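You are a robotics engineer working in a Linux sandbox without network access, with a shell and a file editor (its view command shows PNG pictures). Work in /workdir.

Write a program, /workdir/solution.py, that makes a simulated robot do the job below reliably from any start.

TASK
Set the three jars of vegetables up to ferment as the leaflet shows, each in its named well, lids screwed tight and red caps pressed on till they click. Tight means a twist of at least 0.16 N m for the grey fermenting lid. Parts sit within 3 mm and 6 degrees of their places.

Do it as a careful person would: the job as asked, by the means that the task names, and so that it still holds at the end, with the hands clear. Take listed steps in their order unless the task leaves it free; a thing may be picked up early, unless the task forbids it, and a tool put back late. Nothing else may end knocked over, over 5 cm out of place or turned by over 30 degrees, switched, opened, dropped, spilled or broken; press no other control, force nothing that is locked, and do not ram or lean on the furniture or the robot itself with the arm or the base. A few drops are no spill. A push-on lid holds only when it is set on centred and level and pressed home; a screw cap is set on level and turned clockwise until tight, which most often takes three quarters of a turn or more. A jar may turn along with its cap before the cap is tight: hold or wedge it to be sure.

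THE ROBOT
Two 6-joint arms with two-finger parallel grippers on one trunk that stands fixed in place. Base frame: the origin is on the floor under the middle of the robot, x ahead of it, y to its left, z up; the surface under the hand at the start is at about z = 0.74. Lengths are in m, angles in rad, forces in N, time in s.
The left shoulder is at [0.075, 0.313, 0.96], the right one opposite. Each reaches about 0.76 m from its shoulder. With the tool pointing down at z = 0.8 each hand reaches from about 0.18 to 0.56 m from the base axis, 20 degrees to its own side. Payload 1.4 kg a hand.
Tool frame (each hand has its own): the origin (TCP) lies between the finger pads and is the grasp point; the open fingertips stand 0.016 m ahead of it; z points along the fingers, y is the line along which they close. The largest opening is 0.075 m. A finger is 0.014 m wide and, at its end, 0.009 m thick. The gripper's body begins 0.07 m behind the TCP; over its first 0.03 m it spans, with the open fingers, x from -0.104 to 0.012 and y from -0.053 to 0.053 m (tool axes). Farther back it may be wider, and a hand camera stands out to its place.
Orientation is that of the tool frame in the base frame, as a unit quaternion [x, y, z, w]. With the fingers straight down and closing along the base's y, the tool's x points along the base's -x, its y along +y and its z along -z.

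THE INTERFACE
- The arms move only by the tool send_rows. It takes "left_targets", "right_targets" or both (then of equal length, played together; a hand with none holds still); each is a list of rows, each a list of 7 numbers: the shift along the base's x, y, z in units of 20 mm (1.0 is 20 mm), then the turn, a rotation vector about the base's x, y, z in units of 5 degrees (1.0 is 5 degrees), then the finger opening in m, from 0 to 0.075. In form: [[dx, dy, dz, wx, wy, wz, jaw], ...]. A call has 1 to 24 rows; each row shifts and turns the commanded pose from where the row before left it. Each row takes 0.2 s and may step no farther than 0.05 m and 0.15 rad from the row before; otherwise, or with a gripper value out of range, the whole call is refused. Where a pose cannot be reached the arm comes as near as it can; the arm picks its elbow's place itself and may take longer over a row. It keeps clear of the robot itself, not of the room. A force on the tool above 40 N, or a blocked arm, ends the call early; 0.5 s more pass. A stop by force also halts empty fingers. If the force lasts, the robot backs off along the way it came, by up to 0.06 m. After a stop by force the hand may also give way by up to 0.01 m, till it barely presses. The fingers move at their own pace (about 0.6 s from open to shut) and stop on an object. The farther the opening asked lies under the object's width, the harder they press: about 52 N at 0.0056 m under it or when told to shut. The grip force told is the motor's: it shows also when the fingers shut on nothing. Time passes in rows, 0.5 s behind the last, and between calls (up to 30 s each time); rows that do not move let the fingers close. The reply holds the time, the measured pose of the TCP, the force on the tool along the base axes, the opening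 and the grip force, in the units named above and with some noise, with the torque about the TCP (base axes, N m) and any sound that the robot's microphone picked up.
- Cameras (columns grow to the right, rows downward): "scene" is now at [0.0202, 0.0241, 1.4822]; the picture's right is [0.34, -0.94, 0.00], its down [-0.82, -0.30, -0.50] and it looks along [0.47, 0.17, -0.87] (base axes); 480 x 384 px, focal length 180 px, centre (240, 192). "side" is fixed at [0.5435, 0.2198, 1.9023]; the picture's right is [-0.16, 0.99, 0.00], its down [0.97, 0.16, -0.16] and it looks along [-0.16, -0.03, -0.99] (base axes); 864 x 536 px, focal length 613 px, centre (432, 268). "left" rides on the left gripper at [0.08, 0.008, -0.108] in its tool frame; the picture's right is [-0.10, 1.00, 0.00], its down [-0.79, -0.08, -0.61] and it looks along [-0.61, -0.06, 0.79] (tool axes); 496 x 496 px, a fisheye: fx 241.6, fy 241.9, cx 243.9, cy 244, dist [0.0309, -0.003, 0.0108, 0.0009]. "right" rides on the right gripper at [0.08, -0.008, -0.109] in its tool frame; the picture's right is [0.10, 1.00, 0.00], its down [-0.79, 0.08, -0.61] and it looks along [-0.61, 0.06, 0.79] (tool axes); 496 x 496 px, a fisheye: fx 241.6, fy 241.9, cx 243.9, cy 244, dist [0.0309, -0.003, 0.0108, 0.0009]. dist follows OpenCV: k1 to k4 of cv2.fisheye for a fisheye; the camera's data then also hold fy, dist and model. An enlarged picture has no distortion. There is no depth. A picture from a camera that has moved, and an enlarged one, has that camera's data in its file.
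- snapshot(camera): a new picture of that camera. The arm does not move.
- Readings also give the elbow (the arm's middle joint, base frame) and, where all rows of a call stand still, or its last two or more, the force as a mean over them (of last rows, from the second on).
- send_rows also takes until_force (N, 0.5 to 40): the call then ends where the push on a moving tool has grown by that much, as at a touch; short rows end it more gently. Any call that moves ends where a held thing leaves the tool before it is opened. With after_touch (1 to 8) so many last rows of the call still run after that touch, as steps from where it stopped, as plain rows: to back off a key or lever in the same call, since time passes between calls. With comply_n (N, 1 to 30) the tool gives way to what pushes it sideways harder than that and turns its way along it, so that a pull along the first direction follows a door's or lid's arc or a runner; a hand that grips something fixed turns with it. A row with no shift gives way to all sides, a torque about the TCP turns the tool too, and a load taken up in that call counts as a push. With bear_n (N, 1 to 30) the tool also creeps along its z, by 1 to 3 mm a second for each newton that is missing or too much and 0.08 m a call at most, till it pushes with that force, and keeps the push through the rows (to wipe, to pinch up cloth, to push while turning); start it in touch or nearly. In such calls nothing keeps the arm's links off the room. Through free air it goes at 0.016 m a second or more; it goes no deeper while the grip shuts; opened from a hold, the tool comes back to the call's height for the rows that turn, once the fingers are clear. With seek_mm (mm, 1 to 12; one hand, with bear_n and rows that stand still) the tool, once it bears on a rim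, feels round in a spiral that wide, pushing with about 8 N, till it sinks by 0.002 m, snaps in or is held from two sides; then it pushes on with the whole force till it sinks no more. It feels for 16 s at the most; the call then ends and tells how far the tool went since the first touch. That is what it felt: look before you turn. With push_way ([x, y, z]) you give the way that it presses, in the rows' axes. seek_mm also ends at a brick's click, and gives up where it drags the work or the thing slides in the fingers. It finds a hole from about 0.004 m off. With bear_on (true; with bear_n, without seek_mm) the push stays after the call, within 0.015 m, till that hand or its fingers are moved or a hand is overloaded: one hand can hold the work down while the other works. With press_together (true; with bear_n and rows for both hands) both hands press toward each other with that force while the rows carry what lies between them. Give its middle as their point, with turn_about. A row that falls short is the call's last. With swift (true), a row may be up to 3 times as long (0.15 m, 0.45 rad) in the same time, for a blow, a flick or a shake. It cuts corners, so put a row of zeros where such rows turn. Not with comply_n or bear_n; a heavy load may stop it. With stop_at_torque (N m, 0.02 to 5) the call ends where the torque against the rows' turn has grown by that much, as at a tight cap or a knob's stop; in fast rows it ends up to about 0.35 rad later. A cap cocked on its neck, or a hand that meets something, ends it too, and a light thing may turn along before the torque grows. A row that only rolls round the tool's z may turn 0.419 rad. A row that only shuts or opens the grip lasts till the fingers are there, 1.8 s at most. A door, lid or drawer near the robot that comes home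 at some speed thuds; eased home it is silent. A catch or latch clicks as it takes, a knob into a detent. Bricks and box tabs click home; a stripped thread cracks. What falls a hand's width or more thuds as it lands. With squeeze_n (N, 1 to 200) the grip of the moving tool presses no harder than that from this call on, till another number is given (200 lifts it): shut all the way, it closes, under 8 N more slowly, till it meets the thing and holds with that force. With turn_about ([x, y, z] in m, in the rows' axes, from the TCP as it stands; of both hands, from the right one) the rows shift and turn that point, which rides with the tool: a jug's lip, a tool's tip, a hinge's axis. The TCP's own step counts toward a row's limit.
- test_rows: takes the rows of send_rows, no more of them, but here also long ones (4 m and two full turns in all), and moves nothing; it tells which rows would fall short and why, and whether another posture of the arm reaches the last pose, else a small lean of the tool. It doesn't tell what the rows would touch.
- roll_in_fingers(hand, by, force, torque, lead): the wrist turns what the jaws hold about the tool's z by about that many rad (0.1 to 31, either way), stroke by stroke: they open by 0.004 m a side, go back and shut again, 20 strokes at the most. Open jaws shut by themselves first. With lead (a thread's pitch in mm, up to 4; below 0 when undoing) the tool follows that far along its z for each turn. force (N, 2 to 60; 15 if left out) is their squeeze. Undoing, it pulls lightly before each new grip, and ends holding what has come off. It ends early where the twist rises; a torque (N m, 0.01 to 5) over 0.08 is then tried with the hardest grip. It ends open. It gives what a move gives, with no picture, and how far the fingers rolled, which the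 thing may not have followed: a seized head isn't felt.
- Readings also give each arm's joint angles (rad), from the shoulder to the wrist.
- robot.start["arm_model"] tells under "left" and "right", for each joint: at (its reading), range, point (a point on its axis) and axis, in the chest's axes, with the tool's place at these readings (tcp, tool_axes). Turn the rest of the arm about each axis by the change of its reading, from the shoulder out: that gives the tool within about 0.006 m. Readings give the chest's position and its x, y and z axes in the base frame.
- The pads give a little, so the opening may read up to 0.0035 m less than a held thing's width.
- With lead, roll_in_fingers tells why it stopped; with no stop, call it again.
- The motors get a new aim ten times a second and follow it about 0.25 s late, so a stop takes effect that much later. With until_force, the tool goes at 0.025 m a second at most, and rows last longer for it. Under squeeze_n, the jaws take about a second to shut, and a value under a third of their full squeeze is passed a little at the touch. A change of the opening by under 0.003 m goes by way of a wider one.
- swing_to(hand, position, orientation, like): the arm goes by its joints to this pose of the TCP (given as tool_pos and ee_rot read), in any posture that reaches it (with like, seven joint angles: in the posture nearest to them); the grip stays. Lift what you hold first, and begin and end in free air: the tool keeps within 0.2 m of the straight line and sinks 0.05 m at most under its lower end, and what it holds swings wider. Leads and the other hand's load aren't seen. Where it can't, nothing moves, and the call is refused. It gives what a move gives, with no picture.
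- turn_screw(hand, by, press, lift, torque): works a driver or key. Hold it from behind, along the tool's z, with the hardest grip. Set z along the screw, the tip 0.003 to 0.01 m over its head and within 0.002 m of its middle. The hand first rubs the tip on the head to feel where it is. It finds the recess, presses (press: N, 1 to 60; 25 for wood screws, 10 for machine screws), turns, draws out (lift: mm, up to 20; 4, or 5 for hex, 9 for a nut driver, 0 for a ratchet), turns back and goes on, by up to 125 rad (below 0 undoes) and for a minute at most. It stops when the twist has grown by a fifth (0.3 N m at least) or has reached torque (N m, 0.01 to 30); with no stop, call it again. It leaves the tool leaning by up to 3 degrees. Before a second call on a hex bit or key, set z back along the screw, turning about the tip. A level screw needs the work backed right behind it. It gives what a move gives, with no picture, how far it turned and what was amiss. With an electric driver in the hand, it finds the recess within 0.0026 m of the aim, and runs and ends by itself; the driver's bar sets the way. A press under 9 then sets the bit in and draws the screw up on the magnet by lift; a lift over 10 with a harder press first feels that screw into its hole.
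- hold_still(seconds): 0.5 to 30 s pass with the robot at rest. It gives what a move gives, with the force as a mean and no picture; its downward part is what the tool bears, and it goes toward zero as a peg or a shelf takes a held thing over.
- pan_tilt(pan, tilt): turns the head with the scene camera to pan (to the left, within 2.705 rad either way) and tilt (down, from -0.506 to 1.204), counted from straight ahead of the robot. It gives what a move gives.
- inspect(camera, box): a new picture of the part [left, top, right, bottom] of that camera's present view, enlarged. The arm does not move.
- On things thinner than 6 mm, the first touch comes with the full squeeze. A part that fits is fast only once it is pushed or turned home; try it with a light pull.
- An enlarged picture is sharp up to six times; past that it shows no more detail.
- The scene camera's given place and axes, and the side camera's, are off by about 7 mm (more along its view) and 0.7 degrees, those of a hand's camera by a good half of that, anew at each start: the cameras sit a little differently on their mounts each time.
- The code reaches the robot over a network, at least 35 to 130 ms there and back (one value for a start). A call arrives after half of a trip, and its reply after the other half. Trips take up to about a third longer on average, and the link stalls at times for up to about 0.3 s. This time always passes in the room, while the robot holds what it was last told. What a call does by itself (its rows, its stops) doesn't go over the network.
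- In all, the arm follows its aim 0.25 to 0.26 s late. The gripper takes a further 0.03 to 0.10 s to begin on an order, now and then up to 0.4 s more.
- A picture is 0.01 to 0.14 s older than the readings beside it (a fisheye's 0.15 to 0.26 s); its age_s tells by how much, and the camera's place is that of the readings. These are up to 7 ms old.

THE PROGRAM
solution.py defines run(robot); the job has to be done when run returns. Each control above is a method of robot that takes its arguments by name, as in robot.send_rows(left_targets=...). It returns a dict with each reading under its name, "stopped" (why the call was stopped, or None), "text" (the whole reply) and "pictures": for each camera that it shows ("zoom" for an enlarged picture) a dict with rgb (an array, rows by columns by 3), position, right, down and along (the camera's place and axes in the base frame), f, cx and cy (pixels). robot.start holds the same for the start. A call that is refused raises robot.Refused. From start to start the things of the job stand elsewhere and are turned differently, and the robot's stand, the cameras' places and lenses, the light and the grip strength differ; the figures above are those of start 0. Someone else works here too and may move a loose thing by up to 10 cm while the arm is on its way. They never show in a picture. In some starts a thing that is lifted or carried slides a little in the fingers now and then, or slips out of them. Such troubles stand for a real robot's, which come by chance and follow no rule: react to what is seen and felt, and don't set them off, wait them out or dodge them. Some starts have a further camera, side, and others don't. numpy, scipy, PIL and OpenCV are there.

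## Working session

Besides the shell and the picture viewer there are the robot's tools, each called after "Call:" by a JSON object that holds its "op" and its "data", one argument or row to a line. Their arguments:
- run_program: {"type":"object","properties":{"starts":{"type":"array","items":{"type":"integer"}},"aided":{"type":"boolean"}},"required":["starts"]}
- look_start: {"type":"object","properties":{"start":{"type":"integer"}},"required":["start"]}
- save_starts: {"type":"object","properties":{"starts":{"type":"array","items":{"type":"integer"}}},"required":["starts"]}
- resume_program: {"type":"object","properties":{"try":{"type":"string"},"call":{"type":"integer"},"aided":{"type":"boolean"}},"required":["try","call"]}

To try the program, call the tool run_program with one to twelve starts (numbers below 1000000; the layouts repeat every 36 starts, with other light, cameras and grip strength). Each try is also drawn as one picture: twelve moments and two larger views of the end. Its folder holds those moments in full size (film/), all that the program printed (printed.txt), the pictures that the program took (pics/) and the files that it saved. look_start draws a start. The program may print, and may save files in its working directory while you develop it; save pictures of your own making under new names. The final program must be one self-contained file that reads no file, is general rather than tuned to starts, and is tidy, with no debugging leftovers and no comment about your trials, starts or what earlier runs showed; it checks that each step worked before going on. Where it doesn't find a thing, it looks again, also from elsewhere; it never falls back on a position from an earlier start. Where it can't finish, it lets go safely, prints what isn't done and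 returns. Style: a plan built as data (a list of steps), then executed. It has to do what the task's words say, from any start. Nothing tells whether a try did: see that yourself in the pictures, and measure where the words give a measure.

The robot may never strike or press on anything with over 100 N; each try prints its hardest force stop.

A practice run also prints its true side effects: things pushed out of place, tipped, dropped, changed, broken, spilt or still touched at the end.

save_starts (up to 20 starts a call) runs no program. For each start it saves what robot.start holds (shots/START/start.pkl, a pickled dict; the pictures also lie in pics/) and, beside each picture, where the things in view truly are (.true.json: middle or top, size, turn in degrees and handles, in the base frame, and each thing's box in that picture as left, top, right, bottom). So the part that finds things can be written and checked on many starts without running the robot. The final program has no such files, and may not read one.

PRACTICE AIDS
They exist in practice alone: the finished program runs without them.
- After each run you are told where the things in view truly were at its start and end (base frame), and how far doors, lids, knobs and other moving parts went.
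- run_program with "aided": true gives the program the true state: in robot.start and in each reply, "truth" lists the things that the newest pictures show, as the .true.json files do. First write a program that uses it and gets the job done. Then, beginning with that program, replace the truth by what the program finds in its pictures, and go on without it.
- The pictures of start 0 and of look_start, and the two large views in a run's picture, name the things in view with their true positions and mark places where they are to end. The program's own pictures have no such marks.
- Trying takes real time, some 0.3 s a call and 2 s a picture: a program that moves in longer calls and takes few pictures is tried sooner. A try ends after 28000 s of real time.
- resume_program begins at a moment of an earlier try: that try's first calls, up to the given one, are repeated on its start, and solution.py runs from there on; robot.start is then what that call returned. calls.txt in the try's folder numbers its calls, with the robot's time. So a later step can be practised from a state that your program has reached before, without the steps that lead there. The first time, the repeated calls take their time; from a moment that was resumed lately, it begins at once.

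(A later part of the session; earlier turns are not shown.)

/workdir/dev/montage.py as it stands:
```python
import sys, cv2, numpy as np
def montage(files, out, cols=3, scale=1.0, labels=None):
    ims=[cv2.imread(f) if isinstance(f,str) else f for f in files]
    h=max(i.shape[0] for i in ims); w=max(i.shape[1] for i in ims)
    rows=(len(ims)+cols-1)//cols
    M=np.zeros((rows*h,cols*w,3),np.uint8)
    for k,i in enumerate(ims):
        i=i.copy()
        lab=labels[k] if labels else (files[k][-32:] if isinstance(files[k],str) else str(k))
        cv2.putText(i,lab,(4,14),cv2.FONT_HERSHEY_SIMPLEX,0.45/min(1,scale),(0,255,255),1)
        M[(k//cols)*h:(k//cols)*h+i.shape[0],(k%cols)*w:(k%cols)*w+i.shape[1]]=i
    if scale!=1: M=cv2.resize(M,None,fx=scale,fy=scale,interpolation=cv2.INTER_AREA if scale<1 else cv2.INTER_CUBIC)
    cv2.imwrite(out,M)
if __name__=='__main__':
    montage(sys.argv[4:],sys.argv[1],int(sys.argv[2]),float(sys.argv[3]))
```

```bash
cd /workdir/dev; cat src/40_sight.py
```

```text
# ---------------------------------------------------------------------------- seeing

def blueness(tones):
    return tones[..., 1] - tones[..., 0]


class Look:
    """A picture, the way to locate its camera, and the colour that the table has in it."""

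    def __init__(self, view, locate, table_tone):
        self.view, self.locate, self.table_tone, self.colours = view, locate, table_tone, {}

    def local(self, points):
        return carry(inverse(self.locate()[0]), points)

    def likeness(self, colour, points):
        """How much the picture has this colour at these points of the room, from 0 to 1."""
        if colour not in self.colours:
            vivid = norm(COLOURS[colour][:2])
            leeway = [0.07 + 0.17 * vivid, 0.07 + 0.17 * vivid, 0.24 + 0.3 * min(vivid, 0.6)]
            apart = (self.view.tone - self.table_tone - COLOURS[colour]) / leeway
            self.colours[colour] = np.exp(-0.5 * (apart ** 2).sum(-1)).astype(np.float32)
        return sample(self.colours[colour], self.view.project(self.local(points)))


@dataclass
class Fit:
    twist: np.ndarray
    information: np.ndarray
    pull: np.ndarray
    share: float
    points: np.ndarray
    likeness: float = 0.0


def doubt_in(thing, fit):
    """How many times less than usual a fit is to be trusted; rack and leaflet are modelled roughly."""
    return (1 if fit.share > 0.65 else 3) * (5 if thing.kind in ("rack", "leaflet") else 1)


class Sight:
    """Finds the things with the head's and the hands' cameras and keeps track of them."""

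    FURNITURE = ("leaflet", "stand", "rack")
    PARTS = ("jar", "cap", "float", "weight", "lid", "airlock")
    HEAD_SPREAD = spreads(7, 14, 0.7, 0.7)

    def __init__(self, robot, belief, arms):
        self.robot, self.belief, self.arms = robot, belief, arms
        self.head = belief.add(self.HEAD_SPREAD)
        self.lens = {name: View(robot.start["pictures"][name]) for name in ("scene", *arms)}
        self.tones, self.table, self.aimed, self.mirages = {}, None, set(), []
        self.things = [Thing(belief, kind) for kind in self.FURNITURE]
        self.things += [Thing(belief, kind, name) for kind in ("well", "jar") for name in VEGETABLES]
        self.things += [Thing(belief, kind) for kind in self.PARTS[1:] for _ in VEGETABLES]

    def all(self, kind):
        return [thing for thing in self.things if thing.kind == kind]

    def one(self, kind, colour=None):
        return next(thing for thing in self.all(kind) if colour in (None, thing.colour))

    def placed(self):
        """The things whose place is known, with their poses."""
        return [(thing, thing.frame) for thing in self.things if thing.is_known()]

    def lose(self, thing):
        """Forgets where a thing is, and with it all that sat on it."""
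        for other in self.things:
            if other.parent is thing:
                self.lose(other)
        thing.last_seen, thing.known, thing.parent, thing.home, thing.strayed = thing.middle, False, None, False, True

    def inside_table(self, points):
        """How far points lie inside the table's edges."""
        sides = unit(np.roll(self.table, -1, 0) - self.table)
        offsets = points[..., None, :2] - self.table
        return (sides[:, 0] * offsets[..., 1] - sides[:, 1] * offsets[..., 0]).min(-1)

    def table_points(self, step, margin=0.0):
        low, high = self.table.min(0), self.table.max(0)
        points = grid(np.arange(low[0], high[0], step), np.arange(low[1], high[1], step), [TABLE_Z])
        return points[self.inside_table(points) > margin]

    def cells(self, across, along, overlap=0.06):
        """The corners of the table's parts, when it is divided so; they overlap by that share."""
        sides = sorted((self.table[1] - self.table[0], self.table[3] - self.table[0]), key=norm)
        sides = np.array(sides) / [[across], [along]]
        cells = grid(range(across), range(along))[:, None] + grid(*[[-overlap, 1 + overlap]] * 2)
        return np.insert(self.table[0] + cells @ sides, 2, TABLE_Z, axis=-1)

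    def onto_furniture(self, points):
        """Points of the table, lifted onto the stand or the rack where they lie under one."""
        for thing, frame in self.placed():
            if thing.kind in ("stand", "rack"):
                under = shape_distance(thing.shape, carry(inverse(frame), points + 0.008 * UP)) < 0
                points = points + under[:, None] * thing.shape.height * UP
        return points

    # ---- taking pictures

    def take(self, camera, box=None):
        if box is None:
            view = View(self.robot.snapshot(camera=camera)["pictures"][camera])
            self.lens[camera] = view
        else:
            view = View(self.robot.inspect(camera=camera, box=[float(edge) for edge in box])["pictures"]["zoom"])
        if camera == "scene":
            look = Look(view, lambda: self.belief.join(fixed(view.told), self.head), None)
        else:
            arm = self.arms[camera]
            arm.follow(view.told @ inverse(arm.camera_in_tool))
            look = Look(view, arm.locate_camera, None)
        if self.table is None:
            self.table = self.find_table(look)
        points = look.local(self.table_points(0.012))
        tones = sample(view.tone, view.project(points))[view.shows(points)]
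        least = blueness(self.tones[camera]) - 0.15 if camera in self.tones else -1.0
        tones = tones[(tones[:, 2] > 3.9) & (blueness(tones) > least)]
        if len(tones) > 40:
            self.tones[camera] = np.median(tones[blueness(tones) > np.percentile(blueness(tones), 80) - 0.06], 0)
        look.table_tone = self.tones.get(camera, self.tones.get("scene"))
        if look.table_tone is None:
            raise Trouble("the table is not in view")
        return look

    def box_round(self, camera, points, least):
        """A box of the camera's shape round these points of its frame, at least that many pixels high."""
        lens = self.lens[camera]
        pixels = lens.project(points)
        shape = lens.size / lens.size[1]
        half = shape * min(max((np.ptp(pixels, axis=0) / shape).max(), least), 0.75 * lens.size[1]) / 2
        middle = np.clip((pixels.min(0) + pixels.max(0)) / 2, half, lens.size - half)
        return np.r_[middle - half, middle + half]

    @staticmethod
    def find_table(look):
        """Corners of the table, the bluest patch of its size, counter-clockwise."""
        blue = cv2.GaussianBlur(blueness(look.view.tone), (0, 0), 0.7)
        xs, ys = span(0.7, 0.01), span(1.3, 0.01)
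        cells, size = grid(xs, ys, [0.0]), (TABLE_SIZE / 0.01).round().astype(int)
        level, best = None, (-np.inf, None)
        for frame in pose([0.55, 0.2, TABLE_Z]) @ spin(span(25 * DEG, 1 * DEG)):
            points = look.local(carry(frame, cells))
            shown, values = look.view.shows(points), sample(blue, look.view.project(points))
            level = np.percentile(values[shown], 92) - 0.15 if level is None else level
            votes = (((values - level) / 0.08).clip(-1, 1) * shown).reshape(len(xs), len(ys))
            score = cv2.boxFilter(votes, -1, size[::-1].tolist(), borderType=cv2.BORDER_CONSTANT)
            best = max(best, (score.max(), frame @ pose(cells[score.argmax()])), key=lambda choice: choice[0])
        if best[0] < 0:
            raise Trouble("the table is not in view")
        return carry(best[1], np.c_[[(-1, -1), (1, -1), (1, 1), (-1, 1)] * TABLE_SIZE / 2, np.zeros(4)])[:, :2]

    # ---- measuring things that are roughly known

    def unhidden(self, look, points, others):
        """Which of these points of the room the picture shows, given the other things."""
        camera = look.locate()[0]
        shown = look.view.shows(carry(inverse(camera), points))
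        middle, eye = points.mean(0), camera[:3, 3]
        reach, way = norm(points - middle, axis=1).max() + 0.11, unit(eye - middle)
        for other, frame in others:
            if other.shape.prism or norm(np.cross(frame[:3, 3] - middle, way)) < reach:
                local = carry(inverse(frame), np.r_[points, [eye]])
                shown &= ~hidden_by(other.shape, local[:-1], local[-1])
        return shown

    @staticmethod
    def is_veiled(look, thing, others):
        """Whether a thing is seen through the wall of a clear one, other than its own base."""
        ray = np.linspace(thing.middle, look.locate()[0][:3, 3], 60)
        return any(shape_distance(other.shape, carry(inverse(frame), ray)).min() < 0.003 for other, frame in others
                   if other.kind in ("jar", "airlock") and other is not thing.parent and not thing.shape.prism)

    def visible_outline(self, look, shape, frame, others):
        """The rows of a shape's outline that show with it at this pose, and their share of all."""
        eye = (inverse(frame) @ look.locate()[0])[:3, 3]
        rows = outline(shape, eye, 2.5 * norm(eye) / look.view.focal[0])
        shown = self.unhidden(look, carry(frame, rows[:, :3]), others)
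        return rows[shown], shown.mean()

    def fit(self, look, thing, frame, prior, others):
        """Fits a thing's outline, starting from this pose in the room."""
        camera = look.locate()[0]
        seen = inverse(camera) @ frame
        rows = self.visible_outline(look, thing.shape, frame, others)[0]
        twist = search_outline(look.view, seen, rows, prior) if len(rows) >= 10 else np.zeros(6)
        fit = Fit(*fit_outline(look.view, seen, lambda at: self.visible_outline(look, thing.shape, camera @ at, others)[0],
                               twist, prior, (2.0, 1.3, 1.0)))
        if thing.shape.dye and not (thing.known and thing.parent):
            points = carry(frame @ nudge(fit.twist), np.array(thing.shape.dye) * MM)
            likeness = look.likeness(thing.colour, points)[self.unhidden(look, points, others)]
            if len(likeness) > 3:
                fit.likeness = likeness.mean()
                fit.share *= min((0.65 if thing.known else 0.4) + 2 * fit.likeness, 1.0)
        return fit

    def absorb(self, look, seen, slopes, fit, doubt=1.0):
        """Takes a fit in, no firmer than the outline's model deserves."""
        points = carry(seen, fit.points)
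        middle, size = points.mean(0), norm(points.std(0))
        blur = doubt * np.hypot(0.3 * norm(middle) / look.view.focal[0], 0.12 * MM)
        floor = np.diag([blur ** 2] * 3 + [(1.5 * blur / size) ** 2] * 3)
        floor[:3, :3] += np.outer(middle, middle) * (0.7 * blur / size) ** 2
        about = adjoint(inverse(seen) @ pose(middle))
        damping = np.linalg.inv(np.eye(6) + fit.information @ about @ floor @ about.T)
        self.belief.absorb(slopes, damping @ fit.information, damping @ fit.pull)

    def measure(self, look, thing, placed):
        """Whether a thing is where it is thought to be, or close by; None if the picture cannot tell."""
        others = [entry for entry in placed if entry[0] is not thing]
        frame = thing.frame
        seen, slopes = relative(thing.locate(), look.locate())
        rows, showing = self.visible_outline(look, thing.shape, frame, others)
        if len(rows) < 16 or (showing < 0.3 and not thing.shape.prism):
            return None
        fit = self.fit(look, thing, frame, self.belief.spread(slopes), others)
        if fit.share < 0.7 and showing > 0.5:
            play = slopes[:, thing.part] * thing.play
            wider = self.fit(look, thing, frame, self.belief.spread(slopes) + play @ play.T, others)
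            if wider.share > max(fit.share + 0.15, 0.6):
                self.belief.loosen(thing.part, thing.play)
                fit = wider
        thing.match = fit.share
        if fit.share < 0.45:
            plain = showing > 0.7 and len(rows) > 30 and not self.is_veiled(look, thing, others)
            return False if plain and fit.share * fit.likeness < 0.15 else None
        self.absorb(look, seen, slopes, fit, doubt_in(thing, fit))
        return True

    def register(self, look, placed):
        """Lays the outlines of all things on the picture at once, where the camera's place is too vague."""
        outlines = {}
        for thing, frame in placed:
            if thing.kind not in ("rack", "leaflet") and not thing.in_hand():
                rows = self.visible_outline(look, thing.shape, frame, [entry for entry in placed if entry[0] is not thing])[0]
                outlines[thing] = np.c_[carry(frame, rows[:, :3]), rows[:, 3:] @ frame[:3, :3].T]
        world = np.concatenate([np.zeros((0, 6)), *outlines.values()])
        if len(world) < 60 or sum(len(rows) > 10 for rows in outlines.values()) < 2:
            return
        frame, moves = max(outlines, key=lambda thing: len(outlines[thing]) * (thing.kind != "stand")).locate()
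        moves = np.r_[(adjoint(pose(-frame[:3, 3])) @ moves)[:3], 0 * moves[3:]]
        seen, slopes = relative((np.eye(4), moves), look.locate())
        prior, flow = self.belief.spread(slopes), look.view.flow(seen, world[::10, :3])
        if np.einsum("nij,jk,nik->", flow, prior, flow) / len(flow) < 6 ** 2:
            return
        twist = search_outline(look.view, seen, world, prior)
        fit = Fit(*fit_outline(look.view, seen, lambda at: world[look.view.shows(carry(at, world[:, :3]))],
                               twist, prior, (4.0, 3.0, 2.0, 1.5)))
        if fit.share > 0.3:
            self.absorb(look, seen, slopes, fit, 5.0)

    def observe(self, look, things):
        """Measures these things in one picture; tells of each whether it is there."""
        self.register(look, self.placed())
        verdicts = {}
        for thing in things:
            if thing.is_known():
                verdicts[thing] = self.measure(look, thing, self.placed())
        return verdicts

    # ---- finding things anew

    def scan(self, look, thing, places, stance):
        """The best of these places for a thing in one stance: a list of (score, pose)."""
        shape, camera = thing.shape, look.locate()[0]
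        places = places[look.view.shows(look.local(places + (stance @ [0, 0, shape.height / 2, 1])[:3]))]
        colour = np.ones(len(places))
        if shape.dye:
            dye = carry(stance, np.array(shape.dye) * MM)
            for some in (dye[::len(dye) // 3], dye):
                colour = look.likeness(thing.colour, places[:, None] + some).mean(1) if len(places) else colour
                places, colour = places[colour > 0.2], colour[colour > 0.2]
        if not len(places):
            return []
        best = np.argsort(-colour)[:800 if shape.prism else None]
        places, colour = places[best], colour[best]
        frames = pose(places) @ stance
        eyes = (inverse(frames) @ camera)[:, :3, 3]
        facing, usual = np.arctan2(eyes[:, 1], eyes[:, 0]), np.median(eyes, 0)
        turned = frames @ spin((facing - np.arctan2(usual[1], usual[0])) * (not shape.prism))
        rows = outline(shape, usual, 2 * MM)
        points, pixels, normals = look.view.trace(inverse(camera) @ turned, rows[::max(len(rows) // 60, 1)])
< truncated lines 284-291 >
...laces[score.argmax()], axis=1) < (0.05 if shape.prism else 0.012)] = 0
        return found

    def discover(self, looks, rests, wanted, trials):
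        """Looks for these like things, by trials of (places, stance), and takes the best fits for them."""
        shape, placed, fits = wanted[0].shape, self.placed(), []
        finds = [(score, look, frame) for look, rest in zip(looks, rests) for trial in trials
                 for score, frame in self.scan(rest, wanted[0], *trial)]
        for score, look, frame in sorted(finds, key=lambda find: -find[0]):
            rivals = sum(norm((fit[2] - frame) @ [0, 0, shape.height / 2, 1]) < 0.03 for fit in fits)
            if (len(fits) < 8 * len(wanted) and rivals < 5 and self.is_vacant(shape, frame, placed)
                    and not self.is_mirage(shape, frame)):
                fit = self.fit_resting(look, wanted[0], frame, placed)
                showing = self.visible_outline(look, shape, frame, placed)[1]
                merit = fit.share * min(showing + 0.35, 1.0) * min(0.6 + 1.2 * score, 1.0) * (0.92 if lean(frame) > 1 else 1.0)
                fits.append((merit, look, frame @ nudge(fit.twist)))
        waiting = list(wanted)
        for merit, look, frame in sorted(fits, key=lambda fit: -fit[0]):
            if waiting and merit > (0.45 if shape.dye else 0.55) and self.is_vacant(shape, frame, self.placed()):
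                self.lay(waiting[-1], frame, 25)
                self.adopt(look, waiting.pop())

    @staticmethod
    def table_spread(shape, frame, across, twirl):
        """Spread of something that rests on the table; upright round things have no turn to speak of."""
        return spreads(across, 0.3, 0.2, twirl if shape.prism or lean(frame) > 1 else 0.0)

    def fit_resting(self, look, thing, frame, others):
        """Fits a thing's outline, taking it to rest on the table close to this pose."""
        about = adjoint(pose(axes=frame[:3, :3].T)) * self.table_spread(thing.shape, frame, 4, 3)
        return self.fit(look, thing, frame, about @ about.T, others)

    def lay(self, thing, frame, across):
        """Takes a thing to rest on the table, to within so many mm."""
        thing.put(None, frame, self.table_spread(thing.shape, frame, across, 5), self.table_spread(thing.shape, frame, 10, 6))

    def adopt(self, look, thing):
        """Ties a thing that was just found to the picture that it was found in."""
        seen, slopes = relative(thing.locate(), look.locate())
        play = slopes[:, thing.part] * thing.play / 8
        others = [entry for entry in self.placed() if entry[0] is not thing]
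        fit = self.fit(look, thing, thing.frame, play @ play.T + 1e-8 * np.eye(6), others)
        self.absorb(look, seen, slopes, fit, doubt_in(thing, fit) * (3 if thing.kind == "stand" else 1))

    @staticmethod
    def is_vacant(shape, frame, placed):
        """Whether a shape at this pose would leave the known things their room."""
        core = [(0, 0, shape.height / 2 / MM)] + [point for radius, bottom, top in shape.bodies
                                                  for point in ring(0.7 * radius, (bottom + top) / 2, 6)]
        core = carry(frame, np.array(core) * MM)
        return all(shape_distance(other.shape, carry(inverse(at), core)).min() > 0 for other, at in placed)

    def is_mirage(self, shape, frame):
        """Whether a close look has already shown that no such thing rests so."""
        return any(other is shape and norm((frame - at) @ [0, 0, shape.height / 2, 1]) < 0.02 and frame[:3, 2] @ at[:3, 2] > 0.7
                   for other, at in self.mirages)

    def missing(self, kind):
        """Groups of like things of a kind whose place is not known."""
        lost = [thing for thing in self.all(kind) if not thing.known]
        return [[thing for thing in lost if thing.colour == colour] for colour in dict.fromkeys(t.colour for t in lost)]

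    def unexplained(self, look):
        """A picture with only those lines left that lie on the table and belong to no known thing."""
        free = look.view.silhouette(look.local(np.c_[self.table, np.full(4, TABLE_Z)]))
        for thing, frame in self.placed():
            if thing.kind != "well":
                free &= ~look.view.silhouette(look.local(carry(frame, hull_of(thing.shape))))
        return Look(look.view.only(free), look.locate, look.table_tone)

    @staticmethod
    def promising(looks, thing, places, stance):
        """The places over which a picture shows the thing's colour or, for a clear one, edges unaccounted for."""
        shape = thing.shape
        height = carry(stance, np.mean(shape.dye, 0) * MM if shape.dye else 0.65 * shape.height * UP)[2]
        points, keep = places + height * UP, np.zeros(len(places), bool)
        for look in looks:
            local = look.local(points)
            if shape.dye:
                aside = shape.bodies[0][0] * 0.7 * MM * np.array(ring(1, 0, 3))
                likely = look.likeness(thing.colour, points[:, None] + aside).mean(1) > 0.15
            else:
                blur = 7 * MM * look.view.focal[0] / np.median(local[:, 2].clip(0.1))
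                likely = sample(cv2.GaussianBlur(norm(look.view.lines, axis=2), (0, 0), blur), look.view.project(local)) > 0.17
            keep |= likely & look.view.shows(local)
        return places[keep]

    def search(self, looks, kinds, near=None, fallen=False):
        """Finds what is missing of these kinds in these pictures; if asked, near a point, and also what has fallen over."""
        for wanted in [group for kind in kinds for group in self.missing(kind)]:
            thing, shape = wanted[0], wanted[0].shape
            rests = looks if shape.dye else [self.unexplained(look) for look in looks]
            places = self.table_points(0.008 if shape.prism else 0.0035)
            if near is not None:
                places = places[norm(places[:, :2] - near[:2], axis=1) < 0.2]
            if shape.prism:
                foot = hull_of(shape)[hull_of(shape)[:, 2] == 0]
                trials = [(places[self.inside_table(places[:, None] + carry(stance, foot)).min(1) > -0.03], stance)
                          for stance in spin(span(0.7 if thing.kind == "leaflet" else np.pi / 2, 0.05))]
            else:
                trials, places = [], self.onto_furniture(places)
                for angle in (0, *shape.falls * fallen):
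                    ways = stances(shape, [angle])
                    likely = self.promising(rests, thing, places[::2 if len(ways) > 1 else 1], ways[0])
                    trials += [(likely, stance) for stance in ways]
            self.discover(looks, rests, wanted, trials)

    def name_wells(self, looks):
        """Gives each well of the stand the vegetable whose colour its floor has."""
        stand = self.one("stand")
        seats = pose([[0, step * WELL_PITCH, WELL_FLOOR] for step in (-1, 0, 1)])
        floors = carry(stand.frame @ seats, np.array(ring(8, 0)) * MM)
        likeness = np.max([[(look.likeness(name, floors) * look.view.shows(look.local(floors))).mean(1)
                            for name in VEGETABLES] for look in looks], 0)
        order = max(itertools.permutations(range(3)), key=lambda order: likeness[range(3), order].sum())
        if np.sort(likeness[range(3), order])[1] < 0.15:
            raise Trouble("the wells' colours are not to be seen")
        for name, index in zip(VEGETABLES, order):
            self.one("well", name).put(stand, seats[index], spreads(0.15, 0.1, 0.1), np.zeros(6))

    def gauge_head(self, look):
        """Learns from the stand's size in an enlarged picture how far along its view the head's camera sits."""
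        stand = self.one("stand")
        self.belief.loosen(self.head, [0, 0, self.HEAD_SPREAD[2], 0, 0, 0])
        self.belief.loosen(stand.part, stand.play / 2)
        self.measure(look, stand, self.placed())

    def unsettle(self, share):
        """Grows less sure of the cameras, the arms and the things' places, in case an early fit was a false one."""
        self.belief.loosen(self.head, share * self.HEAD_SPREAD)
        for arm in self.arms.values():
            self.belief.loosen(arm.offsets, np.full(6, share * 0.02))
            self.belief.loosen(arm.foot, share * arm.FOOT_SPREAD)
        for thing in self.things:
            if thing.known and not isinstance(thing.parent, Thing):
                self.belief.loosen(thing.part, share * thing.play)

    def survey(self):
        """Checks all things with the head's camera and looks for the missing; the arms must be aside."""
        camera = self.take("scene").locate()[0]
        stand = self.one("stand")
        before = stand.frame

        def zoom(corners):
            return self.take("scene", self.box_round("scene", carry(inverse(camera), np.r_[corners, corners + 0.08 * UP]), 70))

        whole = zoom(self.cells(1, 1)[0])
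        for thing, there in self.observe(whole, [self.one(kind) for kind in self.FURNITURE]).items():
            thing.known = there is not False
        self.search([whole], self.FURNITURE)
        if not stand.known:
            raise Trouble("the stand is not to be seen")
        if (stand.frame.T @ before)[0, 0] < 0:
            stand.rest = stand.rest @ spin(np.pi)
        if not self.one("well").known:
            self.gauge_head(zoom(carry(stand.frame, hull_of(stand.shape))))
        looks = [zoom(corners) for corners in self.cells(2, 3)]
        if not self.one("well").known:
            self.name_wells(looks)
        verdicts = [self.observe(look, self.things) for look in looks]
        for thing in self.things:
            said = [verdict.get(thing) for verdict in verdicts]
            if (thing.parent is None or thing.kind == "cap") and not thing.shape.prism and False in said and True not in said:
                self.lose(thing)
        self.search(looks, self.PARTS)
        self.search(looks, [kind for kind in self.PARTS if SHAPES[kind].dye and any(thing.strayed for thing in self.all(kind))],
                    fallen=True)

    # ---- the hands' cameras

    def hand_look(self, side, box=None):
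        """A picture of a hand's camera in which the gripper itself is left out."""
        arm = self.arms[side]
        if side not in self.aimed:
            self.aim_camera(arm)
        look = self.take(side, box)
        tool = relative(arm.locate(), look.locate())[0]
        for corners in (on_finger(FINGER_HULL, arm.opening, 1), on_finger(FINGER_HULL, arm.opening, -1), np.array(PALM_HULL) * MM):
            look.view.open[look.view.silhouette(carry(tool, corners))] = 0
        return look

    def aim_camera(self, arm):
        """Learns from the open fingertips how a hand's camera sits on its mount."""
        rows = finger_outline(arm.opening)
        look = self.take(arm.side, self.box_round(arm.side, carry(inverse(arm.camera_in_tool), rows[:, :3]), 200))
        seen, slopes = relative(arm.locate(), look.locate())
        prior = self.belief.spread(slopes)
        twist = search_outline(look.view, seen, rows, prior)
        fit = Fit(*fit_outline(look.view, seen, lambda at: rows, twist, prior, (4.0, 3.0, 2.0, 1.3, 1.0)))
        if fit.share > 0.7:
            self.absorb(look, seen, slopes, fit)
            self.aimed.add(arm.side)

    def glance(self, side):
        """Measures all that a hand's whole picture shows; gives the picture and the verdicts."""
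        look = self.hand_look(side)
        eye = look.locate()[0][:3, 3]
        near = [thing for thing, frame in self.placed()
                if thing.kind not in ("rack", "leaflet") and norm(frame[:3, 3] - eye) < 0.5]
        plainness = {"stand": 0, "well": 2, "jar": 2, "airlock": 3}
        return look, self.observe(look, sorted(near, key=lambda thing: (plainness.get(thing.kind, 1), norm(thing.middle - eye))))

    def comb(self, side, middle):
        """Looks for all that is missing in a hand's enlarged pictures of the table round a point."""
        whole = self.glance(side)[0]
        camera = self.arms[side].locate_camera()[0]
        for corners in sorted(self.cells(4, 10, 0.2), key=lambda corners: norm(corners.mean(0) - middle))[:4]:
            if any(self.missing(kind) for kind in self.PARTS):
                look = self.hand_look(side, self.box_round(side, carry(inverse(camera), corners), 120))
                self.search([look], self.PARTS, corners.mean(0), fallen=True)
        self.search([whole], ["jar"], middle, fallen=True)

    def close_look(self, side, things, margin=0.01):
        """An enlarged picture of these things from a hand's camera."""
        camera = self.arms[side].locate_camera()[0]
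        points = np.concatenate([carry(thing.frame, outline(thing.shape, (inverse(thing.frame) @ camera)[:3, 3], 0.004)[:, :3])
                                 for thing in things])
        points = (points[:, None] + margin * np.r_[np.eye(3), -np.eye(3)]).reshape(-1, 3)
        return self.hand_look(side, self.box_round(side, carry(inverse(camera), points), 120))

    def peer(self, side, things, context=()):
        """Measures these things in an enlarged picture of a hand's camera."""
        return self.observe(self.close_look(side, things), [*context, *things])

    def rests_otherwise(self, side, thing):
        """Whether a close picture shows that a part stands or lies in another way; if so, that is taken in."""
        shape, others = thing.shape, [entry for entry in self.placed() if entry[0] is not thing]
        look = self.close_look(side, [thing], 0.01 + 0.3 * shape.height * (lean(thing.frame) > 1))
        places = self.onto_furniture(thing.middle * [1, 1, 0] + grid(span(0.03, 0.003), span(0.03, 0.003), [TABLE_Z]))
        frames, plainest = [], shape.lathes[0].profile
        for angle in (0, *shape.falls):
            finds = [find for stance in stances(shape, [angle]) for find in self.scan(look, thing, places, stance)[:2]]
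            frames += [frame for _, frame in sorted(finds, key=lambda find: -find[0])[:4]]
        frames += [frame @ pose(height * UP, turn(np.pi * frame[2, :3])) for frame in [thing.frame, *frames]
                   if abs(frame[2, 2]) < 0.1 for height in {shape.height, (plainest[0][1] + plainest[-1][1]) * MM}]
        frames = [thing.frame] + [frame for frame in frames if self.is_vacant(shape, frame, others)]
        fits = [self.fit_resting(look, thing, frame, others) for frame in frames]
        distances = norm(look.local(np.array(frames)[:, :3, 3]), axis=1)
        evidence = distances / distances[0] * [len(fit.points) * (fit.share - 0.25) for fit in fits]
        fit, frame = fits[evidence.argmax()], frames[evidence.argmax()]
        if fit.share < 0.6 or evidence.max() < max(thing.conviction * evidence[0], 25) or frame[:3, 2] @ frames[0][:3, 2] > 0.9:
            return False
        self.lay(thing, frame @ nudge(fit.twist), 5)
        self.adopt(look, thing)
        thing.conviction *= 1.12
        return True
```

```bash
cd /workdir/dev; python sm.py 033 2>&1 | cut -c1-220; cat harness.py | head -120; cat rp.py
```

```text
== 033_start9
   make room  try 0 call 13 | Hindered('the fingers shut to 0.0000 m on the airlock') at ['make_room:2205', 'relocate:2109', 'pick:2081', 'take_up:2118']
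      LOSE airlock [801.5 -188.2 774.0]
      SURVEY missing ['airlock']
   airlock carrot  try 0 call 505 | Trouble('no airlock is within reach') at ['fit:2335', 'fetch:2327']
   airlock carrot  try 1 call 516 | Trouble('no airlock is within reach') at ['fit:2335', 'fetch:2327']
   airlock carrot  try 2 call 524 | Trouble('no airlock is within reach') at ['fit:2335', 'fetch:2327']
   airlock carrot  try 3 call 532 | Trouble('no airlock is within reach') at ['fit:2335', 'fetch:2327']
   airlock carrot  try 4 call 540 | Trouble('no airlock is within reach') at ['fit:2335', 'fetch:2327']
   airlock carrot  try 5 call 548 | Trouble('no airlock is within reach') at ['fit:2335', 'fetch:2327']
   airlock carrot  try 6 call 556 | Trouble('no airlock is within reach') at ['fit:2335', 'fetch:2327']
   airlock carrot  try 7 call 564 | Trouble('no airlock is within reach') at ['fit:2335', 'fetch:2327']
   UNDONE ['airlock for the carrot', 'float for the carrot', 'cap for the carrot'] calls 715 cpu 160 wall 1434
== 033_start22
      SURVEY missing ['airlock', 'airlock']
   lid kraut  try 0 call 217 | Trouble('one airlock is not where it was') at ['fit:2335', 'fetch:2324', 'pick:2080', 'reach_for:2069', 'check_loose:2020']
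   airlock carrot  try 0 call 486 | Trouble('no airlock is within reach') at ['fit:2335', 'fetch:2327']
   airlock carrot  try 1 call 515 | Trouble('no airlock is within reach') at ['fit:2335', 'fetch:2327']
   airlock carrot  try 2 call 523 | Trouble('no airlock is within reach') at ['fit:2335', 'fetch:2327']
   airlock carrot  try 3 call 531 | Trouble('no airlock is within reach') at ['fit:2335', 'fetch:2327']
   airlock carrot  try 4 call 539 | Trouble('no airlock is within reach') at ['fit:2335', 'fetch:2327']
   airlock carrot  try 5 call 547 | Trouble('no airlock is within reach') at ['fit:2335', 'fetch:2327']
   airlock carrot  try 6 call 555 | Trouble('no airlock is within reach') at ['fit:2335', 'fetch:2327']
   airlock carrot  try 7 call 563 | Trouble('no airlock is within reach') at ['fit:2335', 'fetch:2327']
   UNDONE ['airlock for the carrot', 'float for the carrot', 'cap for the carrot'] calls 707 cpu 191 wall 1459
== 033_start45
   make room  try 0 call 13 | Hindered('the right arm does not reach') at ['make_room:2205', 'relocate:2109', 'pick:2080', 'reach_for:2072', 'settle:1374', 'glide:1355', 'line_to:1350']
   make room  try 1 call 58 | Hindered('the fingers shut to 0.0000 m on the airlock') at ['make_room:2205', 'relocate:2109', 'pick:2081', 'take_up:2118']
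      LOSE airlock [786.9 -186.9 773.9]
      SURVEY missing ['airlock']
   airlock carrot  try 0 call 536 | Trouble('no airlock is within reach') at ['fit:2335', 'fetch:2327']
   airlock carrot  try 1 call 547 | Trouble('no airlock is within reach') at ['fit:2335', 'fetch:2327']
   airlock carrot  try 2 call 555 | Trouble('no airlock is within reach') at ['fit:2335', 'fetch:2327']
   airlock carrot  try 3 call 563 | Trouble('no airlock is within reach') at ['fit:2335', 'fetch:2327']
   airlock carrot  try 4 call 571 | Trouble('no airlock is within reach') at ['fit:2335', 'fetch:2327']
   airlock carrot  try 5 call 579 | Trouble('no airlock is within reach') at ['fit:2335', 'fetch:2327']
   airlock carrot  try 6 call 587 | Trouble('no airlock is within reach') at ['fit:2335', 'fetch:2327']
   airlock carrot  try 7 call 595 | Trouble('no airlock is within reach') at ['fit:2335', 'fetch:2327']
      LOSE float [382.3 -332.2 755.0]
   float beet  try 0 call 630 | Moved('the float is not where it was') at ['fit:2335', 'fetch:2326', 'relocate:2109', 'pick:2080', 'reach_for:2069', 'check_loose:2016']
   float beet  try 1 call 637 | Moved('the float does not rest as it seemed to') at ['fit:2335', 'fetch:2326', 'relocate:2109', 'pick:2080', 'reach_for:2069', 'check_loose:2010']
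   END beet jar est[1.3 1.7 0.7]
   UNDONE ['airlock for the carrot', 'float for the carrot', 'cap for the carrot'] calls 750 cpu 189 wall 1537
== 033_start48
   UNDONE [] calls 642 cpu 120 wall 1349
== 033_start51
      TEXT 334 heard: thud
      TEXT 334 stopped in row 12 (left hand): the held thing left the tool; the commanded pose is now the measured one
   airlock kraut  try 0 call 325 | Hindered('the left arm was stopped: stopped in row 12 (left hand): the held thing left the tool; the commanded pose is now the measured one') at ['fit:2347', 'go_over:1964', 'travel:134
      LOSE airlock [422.0 106.2 919.4]
      SURVEY missing ['airlock']
   airlock carrot  try 0 call 510 | Trouble('no airlock is to be seen') at ['fit:2335', 'fetch:2319']
      SURVEY missing ['airlock']
   airlock carrot  try 1 call 520 | Trouble('no airlock is to be seen') at ['fit:2335', 'fetch:2319']
      SURVEY missing ['airlock']
   airlock carrot  try 2 call 598 | Trouble('no airlock is to be seen') at ['fit:2335', 'fetch:2319']
      SURVEY missing ['airlock']
   airlock carrot  try 3 call 609 | Trouble('no airlock is to be seen') at ['fit:2335', 'fetch:2319']
      SURVEY missing ['airlock']
   airlock carrot  try 4 call 617 | Trouble('no airlock is to be seen') at ['fit:2335', 'fetch:2319']
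      SURVEY missing ['airlock']
   airlock carrot  try 5 call 695 | Trouble('no airlock is to be seen') at ['fit:2335', 'fetch:2319']
      SURVEY missing ['airlock']
   airlock carrot  try 6 call 706 | Trouble('no airlock is to be seen') at ['fit:2335', 'fetch:2319']
      SURVEY missing ['airlock']
   airlock carrot  try 7 call 714 | Trouble('no airlock is to be seen') at ['fit:2335', 'fetch:2319']
      SURVEY missing ['airlock']
      SURVEY missing ['airlock']
   END kraut float est[2.0 0.3 0.1] true[1.0 1.0 6.0] t0
   END beet jar est[-1.9 2.2 0.6]
   END carrot weight est[0.2 5.7 -0.4] true[1.0 2.0 35.0] t0
   UNDONE ['airlock for the carrot', 'float for the carrot', 'cap for the carrot'] calls 916 cpu 345 wall 1931
== 033_start55
      LOSE jar [515.2 508.7 792.5]
   jar kraut  try 0 call 36 | Moved('the jar is not where it was') at ['fit:2335', 'fetch:2324', 'pick:2080', 'reach_for:2069', 'check_loose:2016']
      TEXT 57 stopped in row 14 (left hand): the held thing left the tool; the commanded pose is now the measured one
   jar kraut  try 1 call 48 | Hindered('the left arm was stopped: stopped in row 14 (left hand): the held thing left the tool; the commanded pose is now the measured one') at ['fit:2347', 'go_over:1964', 'travel:1341', '
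      LOSE jar [450.1 475.3 852.1]
   END beet jar est[-1.1 1.9 0.5] | float est[2.0 -0.1 0.3] true[2.0 0.0 6.0] t0
   UNDONE [] calls 660 cpu 132 wall 1394
== 033_start58
      SURVEY missing ['airlock', 'airlock']
   make room  try 0 call 58 | Hindered('the fingers shut to 0.0000 m on the airlock') at ['make_room:2205', 'relocate:2106', 'pick:2081', 'take_up:2118']
      LOSE jar [459.8 461.5 792.5]
   jar kraut  try 0 call 97 | Moved('the jar is not where it was') at ['fit:2335', 'fetch:2324', 'pick:2080', 'reach_for:2069', 'check_loose:2016']
   jar carrot  try 0 call 152 | Trouble('the jar has turned in the fingers') at ['fit:2348', 'check_base:2033']
      LOSE jar [366.3 280.0 843.7]
      SURVEY missing ['jar']
      LOSE jar [389.6 274.9 796.8]
   jar carrot  try 1 call 185 | Trouble('the jar is not where it was') at ['fit:2335', 'fetch:2326', 'relocate:2109', 'pick:2080', 'reach_for:2069', 'check_loose:2016']
      SURVEY missing ['jar']
   jar carrot  try 2 call 206 | Hindered('the left arm did not get where it should') at ['fit:2335', 'fetch:2324', 'pick:2080', 'reach_for:2073', 'glide:1355', 'drive:1325']
      LOSE jar [365.1 256.5 796.9]
   jar carrot  try 3 call 223 | Trouble('the jar is not where it was') at ['fit:2335', 'fetch:2326', 'relocate:2109', 'pick:2080', 'reach_for:2069', 'check_loose:2016']
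      SURVEY missing ['jar']
   jar carrot  try 4 call 308 | Trouble('no jar is to be seen') at ['fit:2335', 'fetch:2319']
      SURVEY missing ['jar']
   airlock carrot  try 0 call 673 | Trouble('no airlock is within reach') at ['fit:2335', 'fetch:2327']
   airlock carrot  try 1 call 683 | Trouble('no airlock is within reach') at ['fit:2335', 'fetch:2327']
   airlock carrot  try 2 call 691 | Trouble('no airlock is within reach') at ['fit:2335', 'fetch:2327']
   airlock carrot  try 3 call 699 | Trouble('no airlock is within reach') at ['fit:2335', 'fetch:2327']
   airlock carrot  try 4 call 707 | Trouble('no airlock is within reach') at ['fit:2335', 'fetch:2327']
   airlock carrot  try 5 call 715 | Trouble('no airlock is within reach') at ['fit:2335', 'fetch:2327']
   airlock carrot  try 6 call 723 | Trouble('no airlock is within reach') at ['fit:2335', 'fetch:2327']
   airlock carrot  try 7 call 731 | Trouble('no airlock is within reach') at ['fit:2335', 'fetch:2327']
   END beet jar est[1.0 1.9 0.8]
   END carrot jar est[2.0 1.8 0.5]
   UNDONE ['airlock for the carrot', 'float for the carrot', 'cap for the carrot'] calls 876 cpu 271 wall 1739
== 033_start61
   airlock kraut  try 0 call 344 | Trouble('one airlock is not where it was') at ['fit:2335', 'fetch:2324', 'pick:2080', 'reach_for:2069', 'check_loose:2020']
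   END kraut jar est[1.1 2.1 0.7]
   END beet jar est[1.9 1.7 0.6]
   UNDONE [] calls 639 cpu 123 wall 1310


# ======================= dev harness
import os,sys,time,traceback,pickle
np.set_printoptions(precision=4,suppress=True,linewidth=170)
LOG=sys.stdout;DATA=None;T0=time.time();WRITE_OV=True
def log(*a): LOG.write(' '.join(map(str,a))+'\n')
def f1(v,k=1e3): return '['+' '.join('%.1f'%(x*k) for x in np.ravel(v))+']'
def canvas(v,scale=1,gamma=1): return cv2.resize((255*(v.image[:,:,::-1]/255)**gamma).astype(np.uint8),None,fx=scale,fy=scale,interpolation=cv2.INTER_CUBIC)
def dots(im,px,scale=1,col=(0,255,0),r=.8):
    for x,y in (px+.5)*scale-.5:
        if abs(x)<5000 and abs(y)<5000: cv2.circle(im,(int(x*16),int(y*16)),int(16*r),col,-1,cv2.LINE_AA,4)
    return im
class Counter:
    def __init__(s,robot,n=0): s.robot=robot;s.start=robot.start;s.Refused=robot.Refused;s.n=n;s.truth={};s.last=None
    def __getattr__(s,n):
        if n.startswith('__'): raise AttributeError(n)
        def f(**k):
            r=getattr(s.robot,n)(**k);s.n+=1;s.last=r
            if r.get('truth') and r.get('pictures'): s.truth=r['truth']
            if DATA:
                d=dict(r);d['pictures']={c:{a:b for a,b in p.items() if a!='rgb'} for c,p in r.get('pictures',{}).items()}
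                pickle.dump((s.n,n,k,d),DATA);DATA.flush()
            for line in r.get('text','').split('\n'):
                if any(w in line.lower() for w in('sound','click','thud','crack','heard','stopped','short','reach','left the')): log('   TEXT',s.n,line[:300])
            return r
        return f
OWN={}
class Pick(pickle.Pickler):
    def persistent_id(s,o):
        if isinstance(o,Counter): return 'robot'
        if isinstance(o,type) and o.__module__==Counter.__module__ and o.__name__ in globals(): return 'cls '+o.__name__
    def reducer_override(s,o):
        if isinstance(o,View): return (object.__new__,(View,),{k:v for k,v in o.__dict__.items() if k in('focal','centre','fisheye','told','size')})
        if type(o).__module__==Counter.__module__ and isinstance(o,Exception): return (type(o),(str(o),))
        return NotImplemented
def dump(o,f): Pick(open(f,'wb')).dump(o)
def undump(f,robot):
    u=pickle.Unpickler(open(f,'rb'));u.persistent_load=lambda i:robot if i=='robot' else globals()[i[4:]];return u.load()
def overlay(S,look,scale=1,only=None):
    im=canvas(look.view,scale,.8);m=cv2.resize(look.view.open,None,fx=scale,fy=scale)<128;im[m]=im[m]*.75;P=S.placed()
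    for t,F in P:
        if (only and t not in only) or t.kind in('rack','leaflet') and only: continue
        r=S.visible_outline(look,t.shape,F,[e for e in P if e[0] is not t])[0]
        if len(r): dots(im,look.view.project(look.local(carry(F,r[::2,:3]))),scale,r=.6)
    return im
def wrap(cls,name):
    def deco(f):
        old=getattr(cls,name);setattr(cls,name,lambda s,*a,**k:f(old,s,*a,**k))
    return deco
NOTE=[]
@wrap(Sight,'absorb')
def _(old,s,look,seen,slopes,fit,*a):
    NOTE.append(fit);return old(s,look,seen,slopes,fit,*a)
def true_of(s,t):
    c=[x for x in (s.robot.truth or []) if x['name'].split()[-1]==t.kind and norm(np.array(x['centre'])-t.middle)<.03]
    return min(c,key=lambda x:norm(np.array(x['centre'])-t.middle)) if c else None
@wrap(Sight,'observe')
def _(old,s,look,things):
    out=[];m=s.measure
    def meas(look,t,placed):
        NOTE.clear();v=m(look,t,placed)
        if v is not None:
            e=f'{t.kind[:3]}:'+('MISS' if not v else '%.2f'%NOTE[-1].share)
            if v and (len(things)<5 or norm(NOTE[-1].twist[:3])>.003): e+=f1(t.frame[:3,:3]@NOTE[-1].twist[:3])
            out.append(e)
        elif len(things)<5: out.append(f'{t.kind[:3]}:none')
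        return v
    s.measure=meas
    try: v=old(s,look,things)
    finally: del s.measure
    tr=''
    if len(things)<5:
        for t in things:
            x=t.is_known() and true_of(s,t)
            if x: tr+=f" {t.kind[:3]}{'*' if t.in_hand() else ''}-true{f1(t.middle-x['centre'])} lean {lean(t.frame)/DEG:.1f}/{x['tilt']}"
    log(f'  look {s.robot.n}',' '.join(out),tr)
    if WRITE_OV: cv2.imwrite(f'ov/{s.robot.n:04d}.jpg',overlay(s,look,1,things if len(things)<5 else None))
    return v
@wrap(Sight,'lose')
def _(old,s,t):
    if t.known: log('  LOSE',t.kind,f1(t.middle))
    return old(s,t)
@wrap(Sight,'adopt')
def _(old,s,look,t):
    old(s,look,t);x=true_of(s,t);log('  FOUND',t.kind,f1(t.middle),'lean %.0f'%(lean(t.frame)/DEG),f1(t.frame[:3,2],1),'share %.2f'%NOTE[-1].share,x and f1(t.middle-x['centre']))
@wrap(Sight,'survey')
def _(old,s):
    old(s);log('  SURVEY missing',[t.kind for t in s.things if not t.known])
@wrap(Arm,'drive')
def _(old,s,path,free=True,press=0.):
    try: old(s,path,free,press)
    finally:
        T=chain(s.side,np.array([path[-1],s.joints]))[2];r=s.reply;h=''
        if s.held and not free:
            x=tru_(s.robot,s.held);h=f' foot {s.held.frame[2,3]*1e3:.1f} true {x}'
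            if s.held.kind=='lid': h+=' jar %s'%(tru_(s.robot,s.held,'jar',.08),)
        log(f"  drv {s.robot.n} {s.side[0]} n{len(path)} at{f1(s.frame[:3,3])} miss{f1((T[1]-T[0])[:3,3])} F{f1(r[s.side+'_wrist_force'],1)} Tz {s.felt()[1][2]:.2f} w {s.opening*1e3:.1f}",'' if free else f'p{np.max(press):.0f}',h)
def tru_(robot,thing,kind=None,d=.03):
    c=[x for x in (robot.last or {}).get('truth') or [] if x['name'].split()[-1]==(kind or thing.kind) and norm(np.array(x['centre'])-thing.middle)<d]
    c.sort(key=lambda x:norm(np.array(x['centre'])-thing.middle))
    return c and ' '.join('%.0f'%v for v in (*np.array(c[0]['centre'])*1e3,c[0]['yaw'],c[0]['tilt']))
@wrap(Arm,'grip')
def _(old,s,*a,**k):
    p=s.frame;r=old(s,*a,**k);log(f"  grip {s.robot.n} {a} -> {s.opening*1e3:.1f} f {s.reply[s.side+'_finger_force']} moved{f1((s.frame-p)[:3,3])}");return r
@wrap(Worker,'pick')
def _(old,s,m):
    z=m.grasp[:3,2];log(f'PICK {m.thing.kind} {m.arm.side} at{f1(m.thing.middle)} cost {m.cost:.2f} tilt {np.arccos(-z[2])/DEG:.0f} short {m.part.short} place {m.place is not None and (f1(m.place[:3,3]),f1(m.place[:3,2],1))}');return old(s,m)
@wrap(Worker,'attempt')
def _(old,s,step):
    if DATA: dump((s,PLAN),f'ck_{s.robot.n:04d}.pkl')
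    log(f"STEP {step} {'(recover)' if s.trouble else ''} try {step.tries} call {s.robot.n} cpu {time.process_time():.0f} wall {time.time()-T0:.0f}")
    return old(s,step)
for _n in('fit','recover','look_round','make_room'):
    @wrap(Worker,_n)
    def _(old,s,*a):
        try: return old(s,*a)
        except Exception as e:
            log('TROUBLE',repr(e),'at',[f'{f.name}:{f.lineno}' for f in traceback.extract_tb(e.__traceback__) if f.name not in('_','<lambda>')])
            if not isinstance(e,Trouble): log(traceback.format_exc())
"""offline: load sources + harness, replay a run from a checkpoint"""
import glob,os,json,pickle,types
os.environ.setdefault('OMP_NUM_THREADS','1')
for _f in [os.environ['CODE']] if 'CODE' in os.environ else sorted(glob.glob('/workdir/dev/src/*.py'))+['/workdir/dev/harness.py']: exec(compile(open(_f).read(),_f,'exec'))
from montage import montage
WRITE_OV=False
class Refused(Exception): pass
class End(BaseException): pass
def rundir(r): return glob.glob(f'/workdir/runs/{r}')[0] if not r.startswith('/') else r
def replies(run):
    out={};f=open(rundir(run)+'/replies.pkl','rb')
    while True:
        try: n,name,k,d=pickle.load(f)
        except EOFError: return out
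        out[n]=name,k,d
def picfiles(run,R=None):
    R=R or replies(run);fs=sorted((f for f in glob.glob(rundir(run)+'/pics/*.png') if '/000_' not in f),key=lambda f:int(f.split('/')[-1].split('_')[0]))
    ns=[n for n in R if R[n][0] in('snapshot','inspect')];assert len(fs)==len(ns),(len(fs),len(ns));return dict(zip(ns,fs))
class Replay:
    Refused=Refused
    def __init__(s,run,n=0,until=10**9): s.run=rundir(run);s.start=pickle.load(open(s.run+'/start.pkl','rb'));s.R=replies(run);s.n=n;s.until=until;s.files=picfiles(run,s.R)
    def reply(s,n):
        name,k,d=s.R[n];d=dict(d);d['pictures']={c:dict(p,rgb=cv2.imread(s.files[n])[:,:,::-1].copy()) for c,p in d['pictures'].items() if name in('snapshot','inspect')};return d
    def __getattr__(s,name):
        if name.startswith('__'): raise AttributeError(name)
        def f(**k):
            if s.n>=s.until or s.n+1 not in s.R: raise End('end')
            if s.R[s.n+1][0]!=name: raise End(f'diverged at {s.n+1}: {name} vs {s.R[s.n+1][0]}')
            s.n+=1;return s.reply(s.n)
        return f
def checkpoints(run): return sorted(int(f[-8:-4]) for f in glob.glob(rundir(run)+'/ck_*.pkl'))
def restore(run,n,until=10**9):
    return undump(f'{rundir(run)}/ck_{n:04d}.pkl',Counter(Replay(run,n,until),n))
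def replay(run,until,frm=None,quiet=False):
    """worker just before call until+1"""
    global LOG
    n=max(c for c in checkpoints(run) if c<=(until-1 if frm is None else frm));W,plan=restore(run,n,until);old=LOG
    if quiet: LOG=open(os.devnull,'w')
    try:
        while step:=W.next_step(plan): W.attempt(step)
    except End as e:
        if str(e)!='end': print(e)
    LOG=old;return W
_restore=restore
def restore(*a,**k):
    W,plan=_restore(*a,**k)
    for t in W.sight.things:
        t.shape=SHAPES[t.kind]
        if not hasattr(t,'strayed'): t.strayed=not t.known and bool(t.last_seen.any())
    W.sight.mirages=[m for m in W.sight.mirages if not isinstance(m[0],str)]
    return W,plan
```

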